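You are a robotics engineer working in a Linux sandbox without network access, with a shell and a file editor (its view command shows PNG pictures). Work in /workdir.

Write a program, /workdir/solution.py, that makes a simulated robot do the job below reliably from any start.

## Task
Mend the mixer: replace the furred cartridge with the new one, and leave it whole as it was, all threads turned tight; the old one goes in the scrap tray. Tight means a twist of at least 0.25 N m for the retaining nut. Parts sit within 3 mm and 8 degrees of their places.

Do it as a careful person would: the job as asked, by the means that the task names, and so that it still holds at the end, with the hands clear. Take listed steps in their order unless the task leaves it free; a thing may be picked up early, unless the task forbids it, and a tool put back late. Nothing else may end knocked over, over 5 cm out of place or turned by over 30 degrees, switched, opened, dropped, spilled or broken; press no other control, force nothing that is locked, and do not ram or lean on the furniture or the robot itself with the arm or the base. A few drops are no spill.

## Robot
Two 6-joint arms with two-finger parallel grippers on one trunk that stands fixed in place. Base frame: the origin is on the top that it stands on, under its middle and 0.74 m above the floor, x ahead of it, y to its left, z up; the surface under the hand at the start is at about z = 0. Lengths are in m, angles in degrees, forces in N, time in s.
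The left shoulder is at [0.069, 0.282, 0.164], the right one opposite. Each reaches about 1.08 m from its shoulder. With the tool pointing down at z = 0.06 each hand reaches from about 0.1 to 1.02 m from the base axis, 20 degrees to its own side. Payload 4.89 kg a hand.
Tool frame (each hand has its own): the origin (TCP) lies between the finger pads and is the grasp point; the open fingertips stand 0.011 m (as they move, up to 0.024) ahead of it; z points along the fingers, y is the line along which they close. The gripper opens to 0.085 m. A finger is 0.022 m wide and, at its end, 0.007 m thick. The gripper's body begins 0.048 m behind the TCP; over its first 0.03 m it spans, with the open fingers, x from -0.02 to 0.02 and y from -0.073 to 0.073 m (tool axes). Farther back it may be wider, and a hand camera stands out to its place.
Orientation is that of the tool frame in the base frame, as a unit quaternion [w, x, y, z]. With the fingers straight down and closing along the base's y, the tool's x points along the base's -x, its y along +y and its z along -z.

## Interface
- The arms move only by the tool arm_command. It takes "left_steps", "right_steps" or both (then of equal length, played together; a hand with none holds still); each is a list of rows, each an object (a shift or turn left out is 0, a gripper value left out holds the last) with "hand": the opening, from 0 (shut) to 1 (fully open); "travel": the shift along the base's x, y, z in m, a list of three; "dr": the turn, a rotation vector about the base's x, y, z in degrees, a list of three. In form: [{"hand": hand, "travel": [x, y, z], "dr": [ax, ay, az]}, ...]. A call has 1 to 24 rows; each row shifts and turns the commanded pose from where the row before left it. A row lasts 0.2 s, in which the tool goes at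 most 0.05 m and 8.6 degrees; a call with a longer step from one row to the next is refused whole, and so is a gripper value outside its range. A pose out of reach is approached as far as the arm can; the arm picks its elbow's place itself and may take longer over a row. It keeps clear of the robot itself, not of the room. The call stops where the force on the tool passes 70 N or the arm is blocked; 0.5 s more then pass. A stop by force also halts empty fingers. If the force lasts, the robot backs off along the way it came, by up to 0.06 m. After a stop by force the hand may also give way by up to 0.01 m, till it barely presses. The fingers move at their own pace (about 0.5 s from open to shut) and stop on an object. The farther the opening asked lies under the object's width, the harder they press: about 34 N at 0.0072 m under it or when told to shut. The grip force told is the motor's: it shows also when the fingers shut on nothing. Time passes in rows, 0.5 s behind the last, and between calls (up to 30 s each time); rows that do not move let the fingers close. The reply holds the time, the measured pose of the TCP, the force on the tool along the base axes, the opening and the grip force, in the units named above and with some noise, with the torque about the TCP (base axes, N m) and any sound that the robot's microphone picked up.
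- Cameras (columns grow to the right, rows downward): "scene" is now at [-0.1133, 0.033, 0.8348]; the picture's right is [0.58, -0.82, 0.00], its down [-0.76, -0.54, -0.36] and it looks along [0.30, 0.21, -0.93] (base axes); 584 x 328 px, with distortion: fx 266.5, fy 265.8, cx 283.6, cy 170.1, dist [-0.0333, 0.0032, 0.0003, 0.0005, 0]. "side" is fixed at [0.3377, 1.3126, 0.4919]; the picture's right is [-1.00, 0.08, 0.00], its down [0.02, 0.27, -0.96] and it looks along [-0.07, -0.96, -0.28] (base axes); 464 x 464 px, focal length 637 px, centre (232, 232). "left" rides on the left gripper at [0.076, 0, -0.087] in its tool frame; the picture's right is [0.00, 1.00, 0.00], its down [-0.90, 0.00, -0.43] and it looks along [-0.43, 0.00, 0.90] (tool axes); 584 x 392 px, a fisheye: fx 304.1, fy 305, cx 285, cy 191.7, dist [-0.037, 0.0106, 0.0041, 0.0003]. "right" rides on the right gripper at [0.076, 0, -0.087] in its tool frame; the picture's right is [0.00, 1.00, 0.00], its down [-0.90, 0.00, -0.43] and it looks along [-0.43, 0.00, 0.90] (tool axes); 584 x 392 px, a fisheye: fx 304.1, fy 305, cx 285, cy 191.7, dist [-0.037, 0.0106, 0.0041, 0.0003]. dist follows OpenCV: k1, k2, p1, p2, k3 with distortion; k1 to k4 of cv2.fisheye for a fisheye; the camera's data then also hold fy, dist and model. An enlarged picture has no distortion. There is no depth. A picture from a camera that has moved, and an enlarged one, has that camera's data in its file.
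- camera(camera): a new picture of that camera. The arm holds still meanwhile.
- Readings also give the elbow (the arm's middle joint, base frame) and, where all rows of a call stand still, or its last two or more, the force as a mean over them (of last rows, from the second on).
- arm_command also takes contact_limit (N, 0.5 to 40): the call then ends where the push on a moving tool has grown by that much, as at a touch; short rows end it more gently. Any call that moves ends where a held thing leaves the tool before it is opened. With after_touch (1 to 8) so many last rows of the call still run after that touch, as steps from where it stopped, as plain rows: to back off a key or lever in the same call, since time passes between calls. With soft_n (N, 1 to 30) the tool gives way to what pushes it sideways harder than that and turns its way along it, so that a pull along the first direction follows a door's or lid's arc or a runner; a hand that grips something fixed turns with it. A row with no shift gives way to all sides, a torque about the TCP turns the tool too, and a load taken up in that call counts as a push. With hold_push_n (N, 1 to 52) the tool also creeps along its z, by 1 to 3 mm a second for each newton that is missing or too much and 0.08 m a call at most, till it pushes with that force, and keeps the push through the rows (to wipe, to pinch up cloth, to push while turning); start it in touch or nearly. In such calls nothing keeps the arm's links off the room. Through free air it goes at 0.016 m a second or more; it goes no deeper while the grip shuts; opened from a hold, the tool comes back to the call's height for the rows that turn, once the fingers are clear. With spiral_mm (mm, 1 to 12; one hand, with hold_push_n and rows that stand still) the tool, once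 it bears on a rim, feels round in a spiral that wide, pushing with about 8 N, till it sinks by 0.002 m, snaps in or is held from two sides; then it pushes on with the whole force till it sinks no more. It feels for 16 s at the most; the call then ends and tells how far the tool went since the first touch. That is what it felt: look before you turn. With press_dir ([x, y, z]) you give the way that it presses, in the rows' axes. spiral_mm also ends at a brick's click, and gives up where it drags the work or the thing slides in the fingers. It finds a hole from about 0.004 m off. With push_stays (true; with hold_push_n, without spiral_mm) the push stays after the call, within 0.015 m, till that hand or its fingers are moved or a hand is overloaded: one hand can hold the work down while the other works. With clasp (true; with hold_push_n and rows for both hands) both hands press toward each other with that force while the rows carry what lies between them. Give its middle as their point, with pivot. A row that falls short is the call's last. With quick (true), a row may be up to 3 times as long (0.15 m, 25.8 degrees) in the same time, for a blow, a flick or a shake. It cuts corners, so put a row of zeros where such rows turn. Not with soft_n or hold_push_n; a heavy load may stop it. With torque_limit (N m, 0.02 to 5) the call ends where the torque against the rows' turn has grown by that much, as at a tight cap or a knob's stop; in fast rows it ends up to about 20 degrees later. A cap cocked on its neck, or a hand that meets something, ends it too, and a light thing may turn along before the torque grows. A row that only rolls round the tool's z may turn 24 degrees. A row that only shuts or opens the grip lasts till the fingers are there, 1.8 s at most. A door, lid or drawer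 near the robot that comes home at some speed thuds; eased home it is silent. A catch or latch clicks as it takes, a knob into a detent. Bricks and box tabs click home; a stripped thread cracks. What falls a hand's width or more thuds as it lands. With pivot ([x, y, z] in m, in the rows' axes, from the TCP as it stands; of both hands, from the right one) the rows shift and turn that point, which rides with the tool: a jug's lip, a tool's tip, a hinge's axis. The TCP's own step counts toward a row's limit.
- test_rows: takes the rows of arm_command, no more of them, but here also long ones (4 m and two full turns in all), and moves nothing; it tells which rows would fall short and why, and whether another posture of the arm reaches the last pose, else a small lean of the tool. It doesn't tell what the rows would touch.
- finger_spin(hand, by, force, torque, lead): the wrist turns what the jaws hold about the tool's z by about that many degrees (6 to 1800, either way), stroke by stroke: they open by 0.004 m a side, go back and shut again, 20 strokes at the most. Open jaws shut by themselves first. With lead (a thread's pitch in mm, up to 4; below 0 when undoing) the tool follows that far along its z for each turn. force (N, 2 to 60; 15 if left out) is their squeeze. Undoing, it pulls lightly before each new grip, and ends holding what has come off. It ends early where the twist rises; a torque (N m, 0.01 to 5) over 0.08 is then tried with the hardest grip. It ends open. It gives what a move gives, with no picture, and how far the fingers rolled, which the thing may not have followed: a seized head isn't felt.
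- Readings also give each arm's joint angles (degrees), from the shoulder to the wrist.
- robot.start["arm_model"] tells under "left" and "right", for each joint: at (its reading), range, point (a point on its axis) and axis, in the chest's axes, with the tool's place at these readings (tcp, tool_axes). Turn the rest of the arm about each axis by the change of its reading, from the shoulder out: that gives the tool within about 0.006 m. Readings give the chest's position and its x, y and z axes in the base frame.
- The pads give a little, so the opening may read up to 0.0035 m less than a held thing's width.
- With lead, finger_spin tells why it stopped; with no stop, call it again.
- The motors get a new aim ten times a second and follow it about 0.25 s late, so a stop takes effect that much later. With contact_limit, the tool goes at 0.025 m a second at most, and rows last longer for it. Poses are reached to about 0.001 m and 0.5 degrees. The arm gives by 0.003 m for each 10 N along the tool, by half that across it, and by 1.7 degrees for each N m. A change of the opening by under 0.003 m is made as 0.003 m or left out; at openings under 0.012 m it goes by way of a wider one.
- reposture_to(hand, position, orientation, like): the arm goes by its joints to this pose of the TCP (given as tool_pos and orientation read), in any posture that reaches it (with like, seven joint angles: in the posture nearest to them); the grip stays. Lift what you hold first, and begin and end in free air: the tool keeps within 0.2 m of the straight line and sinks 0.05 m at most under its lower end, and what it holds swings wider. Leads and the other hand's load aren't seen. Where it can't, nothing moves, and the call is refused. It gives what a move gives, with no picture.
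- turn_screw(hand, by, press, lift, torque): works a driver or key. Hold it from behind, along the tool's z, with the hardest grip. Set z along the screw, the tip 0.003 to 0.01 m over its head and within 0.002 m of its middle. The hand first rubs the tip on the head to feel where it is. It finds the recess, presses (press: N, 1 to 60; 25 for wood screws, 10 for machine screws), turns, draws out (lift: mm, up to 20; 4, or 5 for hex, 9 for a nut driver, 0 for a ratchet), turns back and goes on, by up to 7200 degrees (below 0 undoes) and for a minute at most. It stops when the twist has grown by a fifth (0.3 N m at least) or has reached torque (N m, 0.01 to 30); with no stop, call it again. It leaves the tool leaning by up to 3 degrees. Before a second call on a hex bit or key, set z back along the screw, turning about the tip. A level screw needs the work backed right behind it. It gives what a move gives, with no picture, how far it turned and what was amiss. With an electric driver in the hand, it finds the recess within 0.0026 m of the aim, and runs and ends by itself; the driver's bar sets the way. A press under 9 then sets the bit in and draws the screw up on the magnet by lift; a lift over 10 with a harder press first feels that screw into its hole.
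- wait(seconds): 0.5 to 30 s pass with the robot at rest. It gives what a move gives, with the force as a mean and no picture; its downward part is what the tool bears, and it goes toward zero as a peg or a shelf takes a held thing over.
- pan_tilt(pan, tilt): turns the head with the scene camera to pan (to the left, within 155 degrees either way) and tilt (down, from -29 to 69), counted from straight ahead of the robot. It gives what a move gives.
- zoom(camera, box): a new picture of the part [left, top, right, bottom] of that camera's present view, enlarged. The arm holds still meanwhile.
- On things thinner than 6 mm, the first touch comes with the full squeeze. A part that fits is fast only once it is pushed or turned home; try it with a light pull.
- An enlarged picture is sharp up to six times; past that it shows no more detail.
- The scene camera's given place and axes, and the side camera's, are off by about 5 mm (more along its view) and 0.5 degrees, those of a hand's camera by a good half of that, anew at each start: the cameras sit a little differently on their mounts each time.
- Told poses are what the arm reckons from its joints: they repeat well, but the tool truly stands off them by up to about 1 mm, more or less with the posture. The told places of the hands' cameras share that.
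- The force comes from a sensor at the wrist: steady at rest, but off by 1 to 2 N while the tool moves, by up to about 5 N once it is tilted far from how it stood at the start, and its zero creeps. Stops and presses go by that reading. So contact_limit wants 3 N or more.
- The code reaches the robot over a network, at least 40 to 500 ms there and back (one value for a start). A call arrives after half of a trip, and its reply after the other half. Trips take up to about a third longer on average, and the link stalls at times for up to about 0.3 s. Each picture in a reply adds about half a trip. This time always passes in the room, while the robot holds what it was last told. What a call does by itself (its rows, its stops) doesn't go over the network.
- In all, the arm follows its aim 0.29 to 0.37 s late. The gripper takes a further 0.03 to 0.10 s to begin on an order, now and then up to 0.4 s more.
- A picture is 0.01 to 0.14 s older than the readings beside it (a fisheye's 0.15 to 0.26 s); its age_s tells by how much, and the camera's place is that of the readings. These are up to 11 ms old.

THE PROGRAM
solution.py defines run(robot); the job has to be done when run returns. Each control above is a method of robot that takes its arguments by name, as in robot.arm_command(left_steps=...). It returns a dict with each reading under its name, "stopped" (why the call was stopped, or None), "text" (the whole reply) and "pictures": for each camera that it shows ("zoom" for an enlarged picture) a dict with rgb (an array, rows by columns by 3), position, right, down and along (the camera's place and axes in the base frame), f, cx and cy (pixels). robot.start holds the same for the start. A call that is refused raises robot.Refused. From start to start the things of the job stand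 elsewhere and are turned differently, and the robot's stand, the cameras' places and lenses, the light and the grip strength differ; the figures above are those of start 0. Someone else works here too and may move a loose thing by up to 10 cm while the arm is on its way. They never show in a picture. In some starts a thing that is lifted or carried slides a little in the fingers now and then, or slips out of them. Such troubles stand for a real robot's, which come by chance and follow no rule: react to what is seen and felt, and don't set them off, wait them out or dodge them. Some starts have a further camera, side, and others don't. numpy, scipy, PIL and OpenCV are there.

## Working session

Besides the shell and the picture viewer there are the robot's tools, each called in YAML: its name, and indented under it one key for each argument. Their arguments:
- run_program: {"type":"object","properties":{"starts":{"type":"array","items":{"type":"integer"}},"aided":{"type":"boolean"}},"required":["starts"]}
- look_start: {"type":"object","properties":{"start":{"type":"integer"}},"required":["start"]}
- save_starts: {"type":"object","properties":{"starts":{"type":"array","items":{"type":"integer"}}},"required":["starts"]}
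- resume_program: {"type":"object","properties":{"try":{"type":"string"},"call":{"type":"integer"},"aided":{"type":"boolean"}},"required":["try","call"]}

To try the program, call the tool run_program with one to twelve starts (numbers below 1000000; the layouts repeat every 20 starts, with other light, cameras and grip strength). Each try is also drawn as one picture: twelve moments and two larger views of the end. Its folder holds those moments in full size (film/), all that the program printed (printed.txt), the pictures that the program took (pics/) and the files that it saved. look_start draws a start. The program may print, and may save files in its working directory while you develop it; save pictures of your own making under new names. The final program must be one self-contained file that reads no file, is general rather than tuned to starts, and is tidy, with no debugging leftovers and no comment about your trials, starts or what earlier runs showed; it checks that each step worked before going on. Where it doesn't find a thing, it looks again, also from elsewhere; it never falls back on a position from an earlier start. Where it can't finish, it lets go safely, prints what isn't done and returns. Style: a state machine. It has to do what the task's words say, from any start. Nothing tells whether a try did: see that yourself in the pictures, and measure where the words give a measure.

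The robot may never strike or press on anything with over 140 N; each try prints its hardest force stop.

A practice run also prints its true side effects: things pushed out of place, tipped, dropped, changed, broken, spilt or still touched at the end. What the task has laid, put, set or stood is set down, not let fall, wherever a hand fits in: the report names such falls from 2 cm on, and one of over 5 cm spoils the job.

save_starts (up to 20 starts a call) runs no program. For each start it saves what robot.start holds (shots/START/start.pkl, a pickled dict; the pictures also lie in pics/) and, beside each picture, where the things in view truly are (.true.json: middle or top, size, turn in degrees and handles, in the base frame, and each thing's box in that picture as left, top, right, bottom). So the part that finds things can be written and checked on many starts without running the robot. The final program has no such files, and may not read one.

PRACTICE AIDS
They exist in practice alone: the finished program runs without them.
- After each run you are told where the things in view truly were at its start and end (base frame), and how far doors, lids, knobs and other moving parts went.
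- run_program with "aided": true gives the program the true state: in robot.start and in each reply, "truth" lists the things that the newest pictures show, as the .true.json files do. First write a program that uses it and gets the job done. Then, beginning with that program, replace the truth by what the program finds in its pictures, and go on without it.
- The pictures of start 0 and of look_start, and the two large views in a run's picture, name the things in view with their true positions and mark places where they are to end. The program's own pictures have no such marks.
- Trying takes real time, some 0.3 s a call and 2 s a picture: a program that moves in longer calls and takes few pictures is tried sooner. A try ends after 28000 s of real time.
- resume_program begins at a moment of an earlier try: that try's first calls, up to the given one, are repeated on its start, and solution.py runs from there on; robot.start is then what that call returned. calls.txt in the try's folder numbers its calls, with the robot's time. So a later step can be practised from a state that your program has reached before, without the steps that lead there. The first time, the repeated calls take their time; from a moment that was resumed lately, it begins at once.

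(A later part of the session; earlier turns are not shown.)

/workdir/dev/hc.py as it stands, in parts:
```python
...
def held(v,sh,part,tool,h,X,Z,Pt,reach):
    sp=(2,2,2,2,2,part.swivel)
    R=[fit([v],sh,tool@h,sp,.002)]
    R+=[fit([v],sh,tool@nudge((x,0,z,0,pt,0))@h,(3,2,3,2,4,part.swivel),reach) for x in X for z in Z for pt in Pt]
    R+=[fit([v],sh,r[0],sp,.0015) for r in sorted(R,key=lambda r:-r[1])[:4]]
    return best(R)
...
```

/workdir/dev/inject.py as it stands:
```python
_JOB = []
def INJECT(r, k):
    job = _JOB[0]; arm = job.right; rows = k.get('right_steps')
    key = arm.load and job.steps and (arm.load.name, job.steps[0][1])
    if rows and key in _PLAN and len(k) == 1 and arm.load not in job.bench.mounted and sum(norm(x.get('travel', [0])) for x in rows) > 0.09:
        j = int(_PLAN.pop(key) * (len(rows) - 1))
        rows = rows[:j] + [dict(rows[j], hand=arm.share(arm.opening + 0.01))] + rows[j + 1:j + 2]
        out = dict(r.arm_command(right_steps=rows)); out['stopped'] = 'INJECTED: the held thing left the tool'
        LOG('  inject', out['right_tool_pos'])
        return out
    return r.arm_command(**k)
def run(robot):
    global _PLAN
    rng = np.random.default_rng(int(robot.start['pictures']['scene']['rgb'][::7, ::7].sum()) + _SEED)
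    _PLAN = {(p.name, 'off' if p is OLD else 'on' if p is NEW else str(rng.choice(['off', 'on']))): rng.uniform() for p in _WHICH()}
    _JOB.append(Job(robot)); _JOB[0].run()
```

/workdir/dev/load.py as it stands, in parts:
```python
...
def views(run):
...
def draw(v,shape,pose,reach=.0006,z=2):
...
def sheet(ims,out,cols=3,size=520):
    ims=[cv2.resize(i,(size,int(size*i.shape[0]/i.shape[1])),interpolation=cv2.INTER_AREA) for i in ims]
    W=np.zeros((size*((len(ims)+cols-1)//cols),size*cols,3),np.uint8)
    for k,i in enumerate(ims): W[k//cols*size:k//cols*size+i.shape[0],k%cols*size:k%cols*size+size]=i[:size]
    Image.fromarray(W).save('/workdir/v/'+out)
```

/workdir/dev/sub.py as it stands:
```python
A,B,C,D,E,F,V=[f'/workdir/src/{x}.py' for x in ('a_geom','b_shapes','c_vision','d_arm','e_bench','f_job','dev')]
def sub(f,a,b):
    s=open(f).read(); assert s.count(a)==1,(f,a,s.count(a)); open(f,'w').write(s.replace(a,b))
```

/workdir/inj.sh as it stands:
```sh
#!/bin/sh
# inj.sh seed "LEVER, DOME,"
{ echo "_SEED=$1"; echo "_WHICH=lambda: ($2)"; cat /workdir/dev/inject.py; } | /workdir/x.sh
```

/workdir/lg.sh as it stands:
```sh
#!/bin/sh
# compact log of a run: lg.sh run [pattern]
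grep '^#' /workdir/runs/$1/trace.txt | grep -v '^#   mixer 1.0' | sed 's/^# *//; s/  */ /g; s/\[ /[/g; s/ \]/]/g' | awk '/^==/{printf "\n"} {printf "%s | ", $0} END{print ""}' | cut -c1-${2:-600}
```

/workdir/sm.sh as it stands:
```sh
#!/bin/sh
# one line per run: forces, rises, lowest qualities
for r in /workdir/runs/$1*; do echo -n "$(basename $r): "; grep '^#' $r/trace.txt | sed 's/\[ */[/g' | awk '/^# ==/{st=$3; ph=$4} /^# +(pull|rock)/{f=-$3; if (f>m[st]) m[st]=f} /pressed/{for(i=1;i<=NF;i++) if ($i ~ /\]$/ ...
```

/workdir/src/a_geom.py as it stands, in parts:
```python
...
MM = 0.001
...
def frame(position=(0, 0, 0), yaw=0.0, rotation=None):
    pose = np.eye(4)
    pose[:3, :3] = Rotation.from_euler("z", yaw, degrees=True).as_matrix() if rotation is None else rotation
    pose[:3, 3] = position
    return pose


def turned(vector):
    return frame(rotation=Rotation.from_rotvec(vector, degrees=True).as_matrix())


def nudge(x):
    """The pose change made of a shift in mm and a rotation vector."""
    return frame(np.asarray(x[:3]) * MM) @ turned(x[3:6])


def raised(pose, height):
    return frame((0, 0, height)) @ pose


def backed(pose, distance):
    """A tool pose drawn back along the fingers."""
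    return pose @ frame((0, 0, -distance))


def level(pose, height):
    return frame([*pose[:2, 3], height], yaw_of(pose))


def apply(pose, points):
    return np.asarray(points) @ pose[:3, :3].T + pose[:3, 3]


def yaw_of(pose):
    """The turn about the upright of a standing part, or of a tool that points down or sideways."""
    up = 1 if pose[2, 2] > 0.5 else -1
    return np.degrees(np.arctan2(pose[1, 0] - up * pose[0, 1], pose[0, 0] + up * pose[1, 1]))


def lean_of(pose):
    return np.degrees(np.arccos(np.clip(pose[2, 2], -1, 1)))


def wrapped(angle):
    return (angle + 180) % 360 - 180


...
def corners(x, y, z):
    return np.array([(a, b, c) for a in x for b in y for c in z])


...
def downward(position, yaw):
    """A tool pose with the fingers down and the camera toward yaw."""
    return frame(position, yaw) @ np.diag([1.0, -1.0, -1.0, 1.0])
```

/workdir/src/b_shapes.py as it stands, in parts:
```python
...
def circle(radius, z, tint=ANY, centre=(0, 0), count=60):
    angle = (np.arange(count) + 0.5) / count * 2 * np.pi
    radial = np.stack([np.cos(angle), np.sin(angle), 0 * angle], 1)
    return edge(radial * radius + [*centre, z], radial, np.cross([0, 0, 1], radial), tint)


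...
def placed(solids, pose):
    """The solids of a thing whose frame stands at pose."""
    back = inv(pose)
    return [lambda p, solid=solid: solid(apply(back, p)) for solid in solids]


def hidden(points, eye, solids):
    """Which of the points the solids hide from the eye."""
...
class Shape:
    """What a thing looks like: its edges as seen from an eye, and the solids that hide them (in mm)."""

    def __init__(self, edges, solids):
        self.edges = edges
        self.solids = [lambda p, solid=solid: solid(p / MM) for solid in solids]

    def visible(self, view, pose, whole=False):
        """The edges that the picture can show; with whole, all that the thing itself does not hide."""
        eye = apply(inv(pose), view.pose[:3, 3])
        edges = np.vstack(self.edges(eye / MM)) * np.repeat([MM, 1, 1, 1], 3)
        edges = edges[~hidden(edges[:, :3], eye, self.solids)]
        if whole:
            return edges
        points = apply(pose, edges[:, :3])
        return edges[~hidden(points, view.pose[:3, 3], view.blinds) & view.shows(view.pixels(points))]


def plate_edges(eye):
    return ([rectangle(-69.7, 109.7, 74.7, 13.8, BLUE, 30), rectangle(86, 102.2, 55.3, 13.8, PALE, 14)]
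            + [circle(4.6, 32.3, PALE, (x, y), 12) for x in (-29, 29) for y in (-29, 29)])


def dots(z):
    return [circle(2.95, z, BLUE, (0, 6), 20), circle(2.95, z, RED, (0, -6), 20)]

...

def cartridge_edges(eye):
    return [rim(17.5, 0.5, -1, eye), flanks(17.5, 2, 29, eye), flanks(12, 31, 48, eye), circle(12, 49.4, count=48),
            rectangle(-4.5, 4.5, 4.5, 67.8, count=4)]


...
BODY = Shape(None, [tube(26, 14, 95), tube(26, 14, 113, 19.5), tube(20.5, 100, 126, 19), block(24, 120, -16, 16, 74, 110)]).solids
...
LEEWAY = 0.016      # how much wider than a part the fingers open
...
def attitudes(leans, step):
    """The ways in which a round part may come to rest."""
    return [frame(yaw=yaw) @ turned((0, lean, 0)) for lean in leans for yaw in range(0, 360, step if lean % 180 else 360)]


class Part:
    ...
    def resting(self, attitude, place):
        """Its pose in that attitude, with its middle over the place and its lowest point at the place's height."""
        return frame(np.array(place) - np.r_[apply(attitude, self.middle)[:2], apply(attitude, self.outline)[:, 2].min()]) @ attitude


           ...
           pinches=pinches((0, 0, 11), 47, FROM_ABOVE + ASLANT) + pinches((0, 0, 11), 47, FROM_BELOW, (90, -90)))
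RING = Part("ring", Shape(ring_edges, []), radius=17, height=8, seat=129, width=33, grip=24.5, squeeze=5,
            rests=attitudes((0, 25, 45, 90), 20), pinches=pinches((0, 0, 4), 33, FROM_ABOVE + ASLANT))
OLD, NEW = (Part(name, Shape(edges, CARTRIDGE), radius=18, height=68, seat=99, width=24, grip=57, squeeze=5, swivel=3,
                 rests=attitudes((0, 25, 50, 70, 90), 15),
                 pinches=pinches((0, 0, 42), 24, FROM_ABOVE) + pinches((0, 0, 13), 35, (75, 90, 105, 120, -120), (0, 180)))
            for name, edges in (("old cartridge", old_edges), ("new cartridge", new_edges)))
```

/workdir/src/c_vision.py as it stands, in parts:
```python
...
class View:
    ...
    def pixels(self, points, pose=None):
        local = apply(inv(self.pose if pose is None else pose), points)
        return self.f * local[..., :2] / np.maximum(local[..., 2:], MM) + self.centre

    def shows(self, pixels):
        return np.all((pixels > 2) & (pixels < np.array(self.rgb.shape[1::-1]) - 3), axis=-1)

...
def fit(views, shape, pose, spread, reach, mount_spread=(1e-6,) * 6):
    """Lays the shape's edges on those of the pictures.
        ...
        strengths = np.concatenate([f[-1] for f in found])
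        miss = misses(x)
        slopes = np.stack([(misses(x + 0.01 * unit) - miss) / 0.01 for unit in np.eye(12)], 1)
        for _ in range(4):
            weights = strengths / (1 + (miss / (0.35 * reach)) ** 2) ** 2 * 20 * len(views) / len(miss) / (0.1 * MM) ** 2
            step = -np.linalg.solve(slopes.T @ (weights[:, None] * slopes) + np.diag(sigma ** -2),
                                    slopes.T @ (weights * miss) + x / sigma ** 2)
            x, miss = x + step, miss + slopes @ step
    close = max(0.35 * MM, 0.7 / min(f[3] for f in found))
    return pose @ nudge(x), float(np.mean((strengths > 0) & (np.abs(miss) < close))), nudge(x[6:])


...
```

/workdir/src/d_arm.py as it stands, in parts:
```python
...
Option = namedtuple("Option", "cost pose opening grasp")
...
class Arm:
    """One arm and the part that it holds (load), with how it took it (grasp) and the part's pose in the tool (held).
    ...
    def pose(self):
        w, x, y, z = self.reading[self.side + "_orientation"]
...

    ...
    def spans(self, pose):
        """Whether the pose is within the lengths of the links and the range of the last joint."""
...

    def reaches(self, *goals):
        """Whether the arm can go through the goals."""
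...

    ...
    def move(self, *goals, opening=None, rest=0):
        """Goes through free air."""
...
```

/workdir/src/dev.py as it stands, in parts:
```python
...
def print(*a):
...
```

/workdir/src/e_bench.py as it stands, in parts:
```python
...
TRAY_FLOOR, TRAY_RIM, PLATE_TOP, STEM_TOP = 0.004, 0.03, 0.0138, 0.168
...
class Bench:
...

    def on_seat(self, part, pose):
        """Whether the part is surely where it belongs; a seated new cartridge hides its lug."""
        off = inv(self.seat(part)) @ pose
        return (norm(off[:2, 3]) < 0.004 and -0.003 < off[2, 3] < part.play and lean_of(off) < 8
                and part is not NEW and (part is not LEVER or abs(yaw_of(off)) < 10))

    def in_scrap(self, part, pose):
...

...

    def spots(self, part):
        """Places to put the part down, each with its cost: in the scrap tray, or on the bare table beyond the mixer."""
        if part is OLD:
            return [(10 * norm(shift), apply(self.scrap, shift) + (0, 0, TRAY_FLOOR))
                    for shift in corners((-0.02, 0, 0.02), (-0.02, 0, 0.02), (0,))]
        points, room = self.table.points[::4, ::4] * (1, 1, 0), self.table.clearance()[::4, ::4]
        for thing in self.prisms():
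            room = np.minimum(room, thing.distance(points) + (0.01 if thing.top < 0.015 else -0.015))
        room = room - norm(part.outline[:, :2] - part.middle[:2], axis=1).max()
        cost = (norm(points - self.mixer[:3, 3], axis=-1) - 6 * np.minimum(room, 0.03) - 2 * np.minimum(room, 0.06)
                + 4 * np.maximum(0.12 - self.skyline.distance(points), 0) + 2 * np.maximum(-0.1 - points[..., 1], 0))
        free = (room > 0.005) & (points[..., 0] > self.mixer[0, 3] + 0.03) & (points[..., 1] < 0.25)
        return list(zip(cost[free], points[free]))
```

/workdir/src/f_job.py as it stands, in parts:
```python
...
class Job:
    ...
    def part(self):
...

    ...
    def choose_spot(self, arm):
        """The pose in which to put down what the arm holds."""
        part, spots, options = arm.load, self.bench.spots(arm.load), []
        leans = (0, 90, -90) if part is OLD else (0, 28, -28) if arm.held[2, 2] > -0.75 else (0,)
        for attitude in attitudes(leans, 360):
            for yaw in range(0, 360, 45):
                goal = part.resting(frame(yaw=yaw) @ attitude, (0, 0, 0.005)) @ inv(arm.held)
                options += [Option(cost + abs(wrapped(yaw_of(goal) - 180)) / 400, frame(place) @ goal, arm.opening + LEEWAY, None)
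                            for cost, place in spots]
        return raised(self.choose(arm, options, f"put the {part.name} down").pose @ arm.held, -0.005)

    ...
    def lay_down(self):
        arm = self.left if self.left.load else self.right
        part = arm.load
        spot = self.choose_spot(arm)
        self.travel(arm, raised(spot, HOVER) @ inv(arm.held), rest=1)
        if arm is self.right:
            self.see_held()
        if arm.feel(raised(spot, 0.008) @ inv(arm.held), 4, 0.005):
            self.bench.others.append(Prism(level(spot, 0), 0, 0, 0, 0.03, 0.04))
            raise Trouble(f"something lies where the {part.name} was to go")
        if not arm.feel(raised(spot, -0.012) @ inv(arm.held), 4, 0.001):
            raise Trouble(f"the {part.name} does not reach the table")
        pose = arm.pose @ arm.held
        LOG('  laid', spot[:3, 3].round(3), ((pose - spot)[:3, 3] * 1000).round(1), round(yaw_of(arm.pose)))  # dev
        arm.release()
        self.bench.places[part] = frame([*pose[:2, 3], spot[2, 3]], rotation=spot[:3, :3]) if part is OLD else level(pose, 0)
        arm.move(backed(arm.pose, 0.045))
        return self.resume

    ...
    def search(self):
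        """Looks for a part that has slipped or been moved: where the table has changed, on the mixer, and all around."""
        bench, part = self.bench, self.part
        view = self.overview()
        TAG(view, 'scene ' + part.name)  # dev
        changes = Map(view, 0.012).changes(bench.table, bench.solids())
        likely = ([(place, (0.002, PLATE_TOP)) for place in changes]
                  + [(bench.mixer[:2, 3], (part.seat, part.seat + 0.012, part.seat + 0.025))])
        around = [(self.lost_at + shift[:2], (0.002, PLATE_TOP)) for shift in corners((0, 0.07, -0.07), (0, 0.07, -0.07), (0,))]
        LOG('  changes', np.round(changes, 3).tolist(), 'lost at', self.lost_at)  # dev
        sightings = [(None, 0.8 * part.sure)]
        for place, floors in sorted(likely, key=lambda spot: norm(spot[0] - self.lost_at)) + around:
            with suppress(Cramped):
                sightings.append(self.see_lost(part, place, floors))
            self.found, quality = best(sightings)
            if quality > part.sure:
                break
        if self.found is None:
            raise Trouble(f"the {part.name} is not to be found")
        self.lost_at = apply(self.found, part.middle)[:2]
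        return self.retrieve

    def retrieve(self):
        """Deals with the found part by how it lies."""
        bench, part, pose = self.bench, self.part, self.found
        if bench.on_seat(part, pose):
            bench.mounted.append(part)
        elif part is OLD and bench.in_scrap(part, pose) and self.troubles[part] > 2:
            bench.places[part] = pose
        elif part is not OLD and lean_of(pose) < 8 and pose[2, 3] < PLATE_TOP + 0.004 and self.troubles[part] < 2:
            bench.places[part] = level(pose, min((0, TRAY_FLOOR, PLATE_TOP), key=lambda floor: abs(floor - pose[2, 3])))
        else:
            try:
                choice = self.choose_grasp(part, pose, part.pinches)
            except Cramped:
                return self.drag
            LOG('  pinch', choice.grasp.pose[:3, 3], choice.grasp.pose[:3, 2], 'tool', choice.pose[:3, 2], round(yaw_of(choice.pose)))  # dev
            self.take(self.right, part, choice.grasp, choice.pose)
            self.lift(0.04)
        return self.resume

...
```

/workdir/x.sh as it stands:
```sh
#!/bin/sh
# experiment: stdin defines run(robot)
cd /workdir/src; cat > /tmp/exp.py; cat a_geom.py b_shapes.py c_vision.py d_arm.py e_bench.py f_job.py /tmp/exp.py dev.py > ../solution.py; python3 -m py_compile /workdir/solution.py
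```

View /workdir/v/a.png

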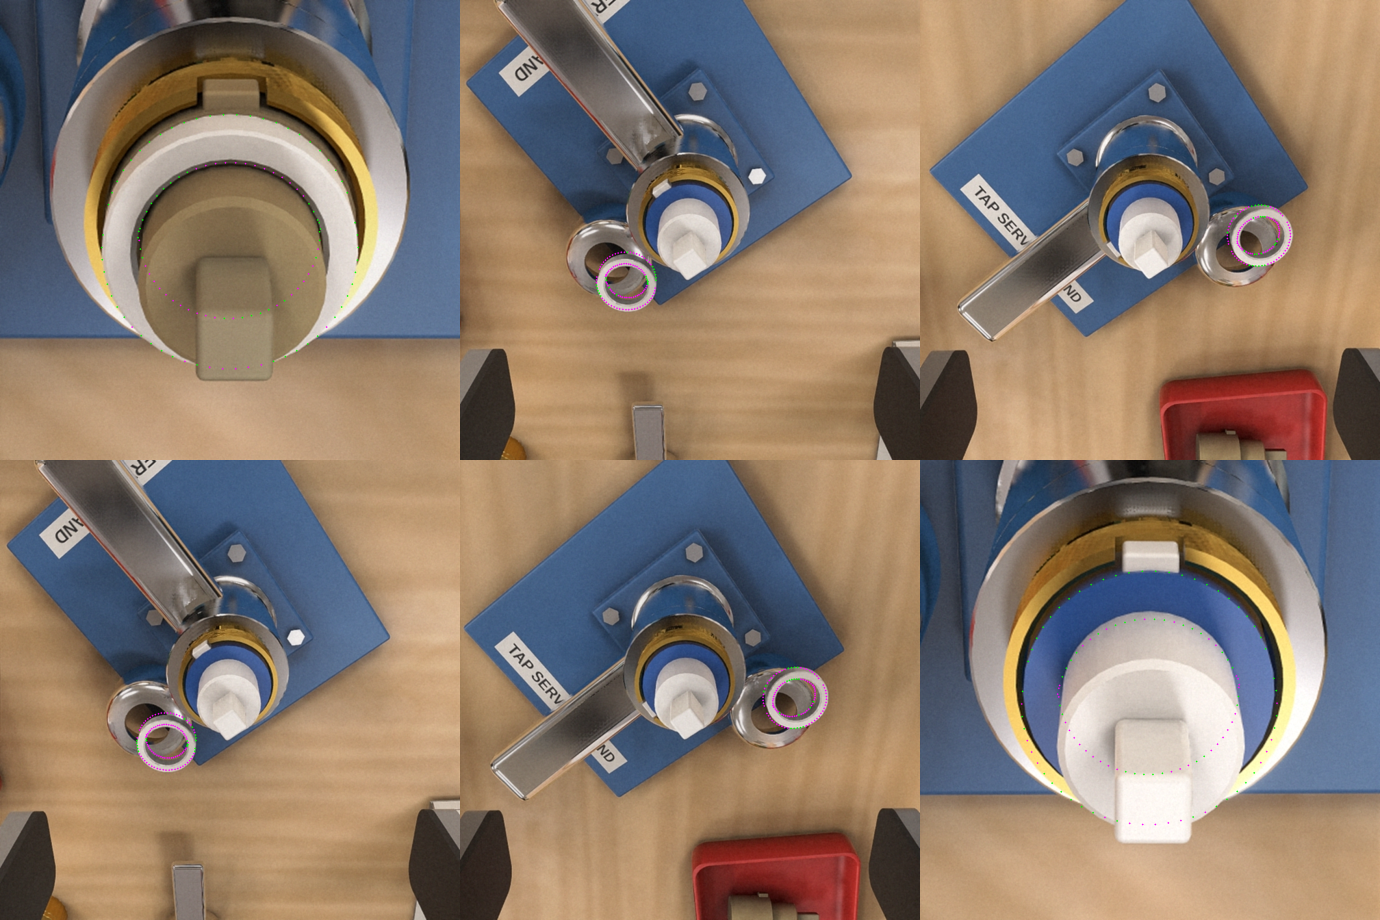

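```bash
cd /workdir/dev && python3 - <<'E'
from sub import *
sub(B, '''    """What a thing looks like: its edges as seen from an eye, and the solids that hide them (in mm)."""

    def __init__(self, edges, solids):
        self.edges = edges
''', '''    """What a thing looks like: its edges as seen from an eye, and the solids that hide them (in mm).

    white is a further shape whose points lie on the thing's white faces.
    """

    def __init__(self, edges, solids, white=None):
        self.edges, self.white = edges, white
''')
sub(B, '''        return edges[~hidden(points, view.pose[:3, 3], view.blinds) & view.shows(view.pixels(points))]
''', '''        return edges[~hidden(points, view.pose[:3, 3], view.blinds) & view.shows(view.pixels(points))]

    def discoloured(self, view, pose):
        """Whether the picture shows a strong colour where the thing is white."""
        points = self.white.visible(view, pose)[:, :3] if self.white else ()
        if len(points) < 6:
            return False
        colours = view.colours(view.pixels(apply(pose, points)))
        return np.mean(colours.min(1) < 0.55 * colours.max(1)) > 0.4
''')
sub(B, '''def cartridge_edges(eye):''', '''def ring_face(eye):
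    return [circle(15, 7.95 if eye[2] > 4 else 0.95, count=30)]


def cartridge_edges(eye):''')
sub(B, 'Shape(ring_edges, [])', 'Shape(ring_edges, [], Shape(ring_face, []))')
sub(C, '''    close = max(0.35 * MM, 0.7 / min(f[3] for f in found))
    return pose @ nudge(x), float(np.mean((strengths > 0) & (np.abs(miss) < close))), nudge(x[6:])
''', '''    now, close = pose @ nudge(x), max(0.35 * MM, 0.7 / min(f[3] for f in found))
    if any(shape.discoloured(view, now) for view in views):
        return now, 0.0, np.eye(4)
    return now, float(np.mean((strengths > 0) & (np.abs(miss) < close))), nudge(x[6:])
''')
sub(E, '''    def on_seat(self''', '''    def floors(self, place):
        """The heights at which a fallen part may lie at that place."""
        return [0.002, PLATE_TOP] + [pose[2, 3] + part.height for part, pose in self.places.items()
                                     if norm(pose[:2, 3] - place) < 0.05]

    def on_seat(self''')
sub(E, '''        """Places to put the part down, each with its cost: in the scrap tray, or on the bare table beyond the mixer."""
        if part is OLD:
            return [(10 * norm(shift), apply(self.scrap, shift) + (0, 0, TRAY_FLOOR))
                    for shift in corners((-0.02, 0, 0.02), (-0.02, 0, 0.02), (0,))]
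        points''', '''        """Places on the bare table beyond the mixer to put the part down, each with its cost."""
        points''')
sub(E, '''    def spots(self''', '''    def scrap_spots(self):
        return [(10 * norm(shift), apply(self.scrap, shift) + (0, 0, TRAY_FLOOR))
                for shift in corners((-0.02, 0, 0.02), (-0.02, 0, 0.02), (0,))]

    def spots(self''')
sub(F, '''        likely = ([(place, (0.002, PLATE_TOP)) for place in changes]
                  + [(bench.mixer[:2, 3], (part.seat, part.seat + 0.012, part.seat + 0.025))])
        around = [(self.lost_at + shift[:2], (0.002, PLATE_TOP)) for shift in corners((0, 0.07, -0.07), (0, 0.07, -0.07), (0,))]
''', '''        likely = [(place, bench.floors(place)) for place in changes]
        likely.append((bench.mixer[:2, 3], part.seat + np.array([0, 0.012, 0.025])))
        around = [(place, bench.floors(place)) for place in self.lost_at + corners(*[(0, 0.07, -0.07)] * 2, (0,))[:, :2]]
''')
sub(F, "elif part is OLD and bench.in_scrap(part, pose) and self.troubles[part] > 2:", "elif part is OLD and bench.in_scrap(part, pose):")
E
python3 - <<'E'
exec(open('load.py').read())
import glob
worst=[]
for run in sorted(glob.glob('/workdir/runs/03[2-9]*'))+sorted(glob.glob('/workdir/runs/04[56]*')):
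    name=os.path.basename(run)
    if not os.path.exists(run+'/views.pkl'): continue
    try: V=views(name)
    except Exception as e: continue
    out=[]
    for v in V:
        if v.tag in ('seated ring','held ring','loose ring'):
            p=v.meta['pose']
            if v.tag=='seated ring': v.blinds+=placed(NEW.shape.solids,raised(v.meta['seat'],-0.030))
            pts=RING.shape.white.visible(v,p)[:,:3]
            if len(pts)<6: out.append('few'); continue
            c=v.colours(v.pixels(apply(p,pts))); r=c.min(1)/c.max(1)
            out.append(f'{v.tag[0]}{np.percentile(r,40):.2f}')
    print(name,' '.join(out))
E
```

```text
033_start18 s0.94 h0.95 l0.96 l0.95 h0.96 s0.96
033_start2 s0.77 h0.78 l0.81 l0.81 h0.79 s0.79
033_start3 s0.95 h0.94 l0.95 l0.95 h0.96 s0.96
034_start37 s0.90 h0.90 l0.93 h0.92 s0.91
034_start40 s0.94 h0.96 l0.97 h0.94 s0.95
034_start41 s0.84 h0.85 l0.96 h0.86 s0.87
034_start42 s0.91 h0.93 l0.97 h0.94 s0.93
035_start45 s0.87 h0.87 l0.88 l0.88 h0.88 s0.87
035_start46 s0.81 h0.82 l0.87 h0.79 s0.83
035_start47 s0.78 h0.78 l0.82 h0.80 s0.80
035_start49 s0.93 h0.92 l0.97 h0.94 s0.95
035_start50 s0.84 h0.86 l0.89 l0.87 h0.89 s0.87
035_start51 s0.91 h0.91 l0.94 h0.91 s0.92
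035_start52 s0.88 h0.89 l0.90 h0.90 s0.89
035_start56 s0.88 h0.88 l0.91 h0.93 s0.90
035_start59 s0.87 h0.88 l0.90 h0.89 s0.89
035_start61 s0.84 h0.86 l0.88 h0.87 s0.86
036_start46 
037_start46 
038_start47 s0.78 h0.78 l0.82 l0.82 h0.80 s0.80
038_start50 s0.84 h0.86 l0.89 h0.89 s0.87
038_start59 s0.88 h0.88 l0.89 h0.89 s0.89
039_start63 s0.86 h0.84 l0.87 h0.85 s0.86
039_start64 s0.81 h0.82 l0.87 h0.82 s0.82
039_start73 s0.95 h0.95 l0.96 h0.96 s0.95
039_start74 s0.83 h0.84 l0.90 h0.87 s0.86
039_start75 s0.90 h0.92 l0.94 h0.92 s0.93
039_start81 s0.79 h0.80 l0.82 h0.81 s0.80
045_start15 s0.90 h0.91 l0.92 l0.92 h0.92 s0.91
045_start19 s0.87 l0.89 h0.89 s0.88
045_start7 s0.98 h0.98 l0.98 l0.99 h0.98 s0.98
046_start1 s0.96 h0.98
046_start12 s0.90 h0.91 l0.93 s0.51
046_start9 s0.83 h0.83 l0.85 l0.84 h0.83 l0.85 h0.85 s0.84
```

```bash
cd /workdir && ./x.sh <<'E'
def run(robot):
    arm = Arm(robot, "right")
    arm.move(downward((0.36, -0.1, 0.2), 180))
    for z in (0.046, 0.03, 0.015):
        print(z, [yaw for yaw in range(-180, 180, 15) if arm.spans(downward((0.25, -0.311, z), yaw)) and arm.reaches(downward((0.25, -0.311, z + 0.08), yaw), downward((0.25, -0.311, z), yaw))])
    for pitch in (30, -30):
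        print(pitch, [yaw for yaw in range(-180, 180, 15) for p in [downward((0.25, -0.311, 0.031), yaw) @ turned((0, pitch, 0))] if arm.spans(p) and arm.reaches(backed(p, 0.08), p)])
E
```

```text
(no output)
```

run_program:
  starts: [1]
  aided: true

```text
start 1: the program ran to its end; ended at 29 s after 93 calls; force stops 0; side effects: none; picture: runs/047_start1/film.png
truly, at the start (base frame, m): guest room mixer middle [0.233, 0.008, 0.064], turned -94.0 degrees; new cartridge middle [0.205, 0.232, 0.038], turned -98.0 degrees; dome cover middle [0.257, 0.007, 0.131], turned -94.0 degrees; tap lever middle [0.223, 0.009, 0.167], turned -94.0 degrees; scrap top [0.25, -0.311, 0.004], turned -85.0 degrees; plant bay light switch middle [0.41, -0.555, 0.344], turned to 18.0 degrees (shut 0.0, open 18.0); mixer leaflet middle [0.497, 0.277, 0.133], turned -90.0 degrees; scrap tray middle [0.25, -0.311, 0.015], turned -85.0 degrees
truly, at the end (base frame, m): guest room mixer middle [0.233, 0.008, 0.064], turned -94.0 degrees; new cartridge middle [0.205, 0.232, 0.038], turned -98.0 degrees; dome cover middle [0.257, 0.007, 0.131], turned -94.0 degrees; tap lever middle [0.223, 0.009, 0.167], turned -94.0 degrees; scrap top [0.25, -0.311, 0.004], turned -85.0 degrees; scrap tray middle [0.25, -0.311, 0.015], turned -85.0 degrees; mixer leaflet middle [0.497, 0.277, 0.133], turned -90.0 degrees; spares tray middle [0.206, 0.232, 0.006], turned -98.0 degrees; tape carton middle [0.21, -0.46, 0.021], turned -79.0 degrees
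truly, parts that move: plant bay light switch turns from 0 (shut) to 18 (open) degrees: 18 at the start, 18 to 18 on the way, 18 at the end
0.046 []
0.03 []
0.015 []
30 [-180, -165, -150, -135, -120, -105, -90, -75, 120, 135, 150, 165]
-30 [-60, -45, 30, 45, 60, 75, 90, 105]
```

```bash
cd /workdir/dev && python3 - <<'E'
from sub import *
sub(B, "colours.min(1) < 0.55 * colours.max(1)) > 0.4", "colours.min(1) < 0.63 * colours.max(1)) > 0.4")
sub(F, '''        part, spots, options = arm.load, self.bench.spots(arm.load), []
        leans = (0, 90, -90) if part is OLD else (0, 28, -28) if arm.held[2, 2] > -0.75 else (0,)
        for attitude in attitudes(leans, 360):
            for yaw in range(0, 360, 45):
                goal = part.resting(frame(yaw=yaw) @ attitude, (0, 0, 0.005)) @ inv(arm.held)
                options += [Option(cost + abs(wrapped(yaw_of(goal) - 180)) / 400, frame(place) @ goal, arm.opening + LEEWAY, None)
                            for cost, place in spots]
''', '''        part, options = arm.load, []
        if part is OLD:
            spots, leans, rolls = self.bench.scrap_spots(), (0, 90, -90), (0, 15, -15)
        else:
            spots, leans, rolls = self.bench.spots(part), (0, 28, -28) if arm.held[2, 2] > -0.75 else (0,), (0,)
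        for yaw, roll, lean in corners(range(0, 360, 45), rolls, leans):
            attitude = frame(yaw=yaw) @ turned((roll, 0, 0)) @ turned((0, lean, 0))
            goal = part.resting(attitude, (0, 0, 0.005)) @ inv(arm.held)
            awkward = abs(wrapped(yaw_of(goal) - 180)) / 400 + abs(roll) / 40
            options += [Option(cost + awkward, frame(place) @ goal, arm.opening + LEEWAY, None) for cost, place in spots]
''')
sub(F, '''        self.bench.places[part] = frame([*pose[:2, 3], spot[2, 3]], rotation=spot[:3, :3]) if part is OLD else level(pose, 0)
''', '''        lying = lean_of(pose) > 45
        self.bench.places[part] = raised(pose, (spot - pose)[2, 3]) if lying else level(pose, TRAY_FLOOR * (part is OLD))
''')
E
cd /workdir; ./inj.sh 23 "LEVER, DOME, NUT, RING, OLD, NEW"
```

```text
(no output)
```

run_program:
  starts: [1,12]
  aided: true

```text
start 1: the program ran to its end; ended at 794 s after 422 calls; force stops 0; side effects: none; picture: runs/048_start1/film.png
truly, at the start (base frame, m): guest room mixer middle [0.233, 0.008, 0.064], turned -94.0 degrees; new cartridge middle [0.205, 0.232, 0.038], turned -98.0 degrees; dome cover middle [0.257, 0.007, 0.131], turned -94.0 degrees; tap lever middle [0.223, 0.009, 0.167], turned -94.0 degrees; scrap top [0.25, -0.311, 0.004], turned -85.0 degrees; plant bay light switch middle [0.41, -0.555, 0.344], turned to 18.0 degrees (shut 0.0, open 18.0); mixer leaflet middle [0.497, 0.277, 0.133], turned -90.0 degrees; scrap tray middle [0.25, -0.311, 0.015], turned -85.0 degrees
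truly, at the end (base frame, m): guest room mixer middle [0.233, 0.007, 0.064], turned -94.0 degrees; new cartridge middle [0.255, 0.005, 0.133], turned -95.0 degrees; dome cover middle [0.257, 0.005, 0.131], turned 85.0 degrees; tap lever middle [0.223, 0.008, 0.167], turned -95.0 degrees; furred cartridge middle [0.246, -0.313, 0.021], turned 45.0 degrees; scrap top [0.25, -0.311, 0.004], turned -85.0 degrees; plant bay light switch middle [0.41, -0.555, 0.344], turned to 18.0 degrees (shut 0.0, open 18.0); scrap tray middle [0.25, -0.311, 0.015], turned -85.0 degrees; tape carton middle [0.21, -0.46, 0.021], turned -79.0 degrees; shampoo miniature middle [-0.05, -0.36, 0.009], turned -91.0 degrees
truly, parts that move: plant bay light switch turns from 0 (shut) to 18 (open) degrees: 18 at the start, 18 to 18 on the way, 18 at the end
Trouble: the lever has slipped from the fingers
Trouble: the nut has slipped from the fingers
Trouble: the ring has slipped from the fingers
Trouble: the old cartridge has slipped from the fingers
Trouble: the new cartridge has slipped from the fingers
Trouble: the new cartridge does not go on
Trouble: the dome has slipped from the fingers
The mixer is mended.

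start 12: the program ran to its end; ended at 978 s after 483 calls; force stops 0; side effects: none; picture: runs/048_start12/film.png
truly, at the start (base frame, m): guest room mixer middle [0.241, 0.05, 0.064], turned -53.0 degrees; new cartridge middle [0.267, 0.355, 0.038], turned -122.0 degrees; dome cover middle [0.26, 0.064, 0.131], turned -53.0 degrees; tap lever middle [0.233, 0.044, 0.167], turned -53.0 degrees; scrap top [0.332, -0.163, 0.004], turned -86.0 degrees; plant bay light switch middle [0.46, -0.455, 0.344], turned to 18.0 degrees (shut 0.0, open 18.0); scrap tray middle [0.332, -0.163, 0.015], turned -86.0 degrees; mixer leaflet middle [0.483, 0.428, 0.133], turned -88.0 degrees; tape carton middle [0.26, -0.36, 0.021], turned -79.0 degrees
truly, at the end (base frame, m): guest room mixer middle [0.241, 0.048, 0.064], turned -54.0 degrees; new cartridge middle [0.26, 0.061, 0.133], turned -55.0 degrees; dome cover middle [0.261, 0.062, 0.131], turned 144.0 degrees; tap lever middle [0.233, 0.042, 0.167], turned -54.0 degrees; furred cartridge middle [0.331, -0.163, 0.023], turned -90.0 degrees; scrap top [0.332, -0.166, 0.004], turned -86.0 degrees; scrap tray middle [0.332, -0.166, 0.015], turned -86.0 degrees; plant bay light switch middle [0.46, -0.455, 0.344], turned to 18.0 degrees (shut 0.0, open 18.0); tape carton middle [0.26, -0.36, 0.021], turned -79.0 degrees
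truly, parts that move: plant bay light switch turns from 0 (shut) to 18 (open) degrees: 18 at the start, 18 to 18 on the way, 18 at the end
Trouble: the dome has slipped from the fingers
Trouble: the old cartridge has slipped from the fingers
Trouble: the new cartridge has slipped from the fingers
Trouble: the ring has slipped from the fingers
Trouble: the nut has slipped from the fingers
Trouble: the lever has slipped from the fingers
The mixer is mended.
```

```bash
cd /workdir && ./sm.sh 048; grep -h '#   tight' runs/04[68]*/trace.txt; ./lg.sh 048_start1 900 | grep 'new cartridge on' | sed -E 's/changes \[.*\]\] lost at/at/' | cut -c1-620; ./lg.sh 048_start12 2900 | grep 'old cartridge' | sed -E 's/changes \[.*\]\] lost at/at/' | cut -c1-700; grep -n 'true furred' runs/048_start12/trace.txt | tail -7 | cut -c1-100;  grep -n 'true new' runs/048_start1/trace.txt | tail -22 | cut -c1-100
```

```text
048_start1: pull 22 19 press 32 21 tight 0.41 cal 0.93 rise nu-0.3 ri-0.1 le0.6 do0.2 q sc0.86(ol) fi0.82(ol) lo0.71(le) lu0.85(ne) se0.76(ri) he0.70(ne) mi0.89(le)
048_start12: pull 19 14 press 34 27 tight 0.43 cal 0.94 rise nu-0.2 ri0.6 le0.4 do0.1 q sc0.85(ol) fi0.83(ol) lo0.76(le) lu0.87(ne) se0.70(ri) he0.81(ol) mi0.95(le)
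#   tight 0.36 [0.25, 0.28, 0.33, 0.37, 0.37, 0.38]
#   tight 0.39 [0.42, 0.47, 0.23, 0.45]
#   tight 0.41 [0.39, 0.54, 0.69]
#   tight 0.43 [0.43, 0.54, 0.75]
== new cartridge on 394.1 call 198 | loose 0.86 [206.1 231.8 4.] 175.1 | lug 0.96 [206.3 232. 4.] 172.4 | inject [0.2396, 0.0813, 0.1959] | Trouble: the new cartridge has slipped from the fingers | 
== new cartridge on 414.5 call 211 | at [0.2397 0.0812] | lost [0.228 0.12] 0.002 0.88 [238. 131. 35.] lean 0 yaw 0 | 
== new cartridge on 427.2 call 221 | loose 0.86 [237.9 131.3 0.] 55.8 | lug 0.89 [237.4 131.4 -0.] -39.8 | mixer 0.96 [-0.16 -0.2 -0.07] 0.01 | held 0.71 [-0.05 -0.06 0.] [-0.1 0.3 -0.7] | seat [0.3 0.8 6.1] 1.0 | seat [0.4 0.3 5.9] 1.3 | seat [-0.1 0.3 6.] 0.1 | seat [0.1 -0.3 5.9] 0.7 | Trouble: the new cartridge does not go on | 
== new cartridge on 490.7 call 246 | held 0.7 [-0.03 -0.36 0.23] [-0.5 0.1 -0.1] | laid [0.296 -0.124 -0.] [0.3 0.3 0.3] -179 | 
== new cartridge on 503.7 call 253 | loose 0.86 [296.1 -123.8 0.] -178.4 | lug 0.85 [296.1 -123.4 0.] 90.5 | mixer 0.99 [0.31 -0.1 0.2] 0.03 | held 0.82 [-1. 0.52 0.24] [0.4 0.3 -0.1] | seat [0.2 -0.1 0.3] 0.3 | mixer 0.96 [-0.11 0.03 0.12] -0.04 | seated 0.93 [0.17 -0.15 0.55] [0.1 0.1 -0.3] | 
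== old cartridge off 316.8 call 154 | scrap 0.97 [0.332 -0.164] [0.34 -0.164] | seated 0.84 [-0.09 -0.1 0.21] [0.1 0.1 -0.2] | inject [0.2956, -0.0163, 0.1615] | Trouble: the old cartridge has slipped from the fingers | 
== old cartridge off 336.9 call 168 | at [0.2956 -0.016] | lost [0.32 -0.02] 0.002 0.49 [356. -19. 35.] lean 1 yaw 0 | lost [0.28 -0.06] 0.002 0.63 [291. -73. 17.] lean 91 yaw 56 | lost [0.332 -0.06] 0.002 0.67 [290. -74. 17.] lean 91 yaw 55 | pinch [0.015 0. 0.013] [-1. 0. -0.] tool [0.0098 0.0162 -0.9998] 55 | 
== old cartridge off 413.0 call 195 | held 0.81 [0.04 -0.29 0.22] [-0.7 1.3 -0.4] | laid [0.298 -0.164 0.022] [-0.1 0.5 -0.9] -179 | 
== old cartridge off 427.6 call 202 | 
== old cartridge end 970.8 call 479 | scrap 0.85 [0.332 -0.168] [0.332 -0.164] | finish 0.83 [298.1 -163.3 19.1] | The mixer is mended. | end 977.4 | 
350:        true furred cartridge [0.289, -0.073, 0.018] yaw 145.0 tilt 90
405:        true furred cartridge [0.29, -0.074, 0.018] yaw 145.0 tilt 90
409:        true furred cartridge [0.29, -0.074, 0.059] yaw 145.0 tilt 90
415:        true furred cartridge [0.331, -0.166, 0.054] yaw -90.0 tilt 89
420:        true furred cartridge [0.331, -0.164, 0.031] yaw -90.0 tilt 90
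424:        true furred cartridge [0.331, -0.164, 0.022] yaw -90.0 tilt 90
428:        true furred cartridge [0.331, -0.163, 0.023] yaw -90.0 tilt 90
441:        true new cartridge [0.237, 0.13, 0.046] yaw -41.0 tilt 0
443:        true new cartridge [0.256, 0.007, 0.212] yaw 175.0 tilt 1
449:        true new cartridge [0.256, 0.006, 0.165] yaw 176.0 tilt 0
452:        true new cartridge [0.257, 0.007, 0.139] yaw 176.0 tilt 0
455:        true new cartridge [0.257, 0.007, 0.141] yaw 176.0 tilt 0
458:        true new cartridge [0.257, 0.007, 0.139] yaw 176.0 tilt 1
461:        true new cartridge [0.257, 0.007, 0.141] yaw 176.0 tilt 1
464:        true new cartridge [0.257, 0.007, 0.139] yaw 176.0 tilt 0
467:        true new cartridge [0.257, 0.007, 0.141] yaw 176.0 tilt 0
470:        true new cartridge [0.257, 0.006, 0.139] yaw 176.0 tilt 1
473:        true new cartridge [0.257, 0.006, 0.141] yaw 176.0 tilt 1
475:        true new cartridge [0.256, 0.007, 0.161] yaw 176.0 tilt 1
481:        true new cartridge [0.295, -0.124, 0.065] yaw 180.0 tilt 1
485:        true new cartridge [0.296, -0.123, 0.042] yaw -180.0 tilt 0
488:        true new cartridge [0.296, -0.122, 0.034] yaw -180.0 tilt 0
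508:        true new cartridge [0.296, -0.123, 0.034] yaw -180.0 tilt 0
510:        true new cartridge [0.296, -0.123, 0.046] yaw -180.0 tilt 0
512:        true new cartridge [0.256, 0.005, 0.212] yaw -94.0 tilt 0
518:        true new cartridge [0.255, 0.006, 0.165] yaw -94.0 tilt 0
521:        true new cartridge [0.255, 0.006, 0.133] yaw -94.0 tilt 0
524:        true new cartridge [0.255, 0.006, 0.133] yaw -95.0 tilt 0
631:        true new cartridge [0.255, 0.005, 0.133] yaw -95.0 tilt 0
```

```bash
cd /workdir/dev && python3 - <<'E'
exec(open('load.py').read())
ims=[]
for run in ('038_start59','048_start12','039_start64'):
    v=[v for v in views(run) if v.tag=='seated ring'][-1]
    seat=v.meta['seat']; v.blinds+=placed(NEW.shape.solids,raised(seat,-0.030))+placed(BODY,raised(seat,-.129))
    for rise in (0,0.003):
        p,q,_=fit([v],RING.shape,raised(seat,rise),(0.3,0.3,3,0.5,0.5,0.01),0.003); print(run,rise,round(q,2),((inv(seat)@p)[:3,3]*1000).round(2))
    ims.append(draw(v,RING.shape,v.meta['pose']))
sheet(ims,'a.png',3,460)
E
```

```text
038_start59 0 0.8 [-0.06 -0.33  1.76]
038_start59 0.003 0.8 [-0.02 -0.34  1.86]
048_start12 0 0.7 [-0.31  0.07  0.64]
048_start12 0.003 0.7 [-0.29  0.07  0.67]
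039_start64 0 0.79 [-0.13 -0.79 -0.09]
039_start64 0.003 0.8 [-0.11 -0.78 -0.04]
```

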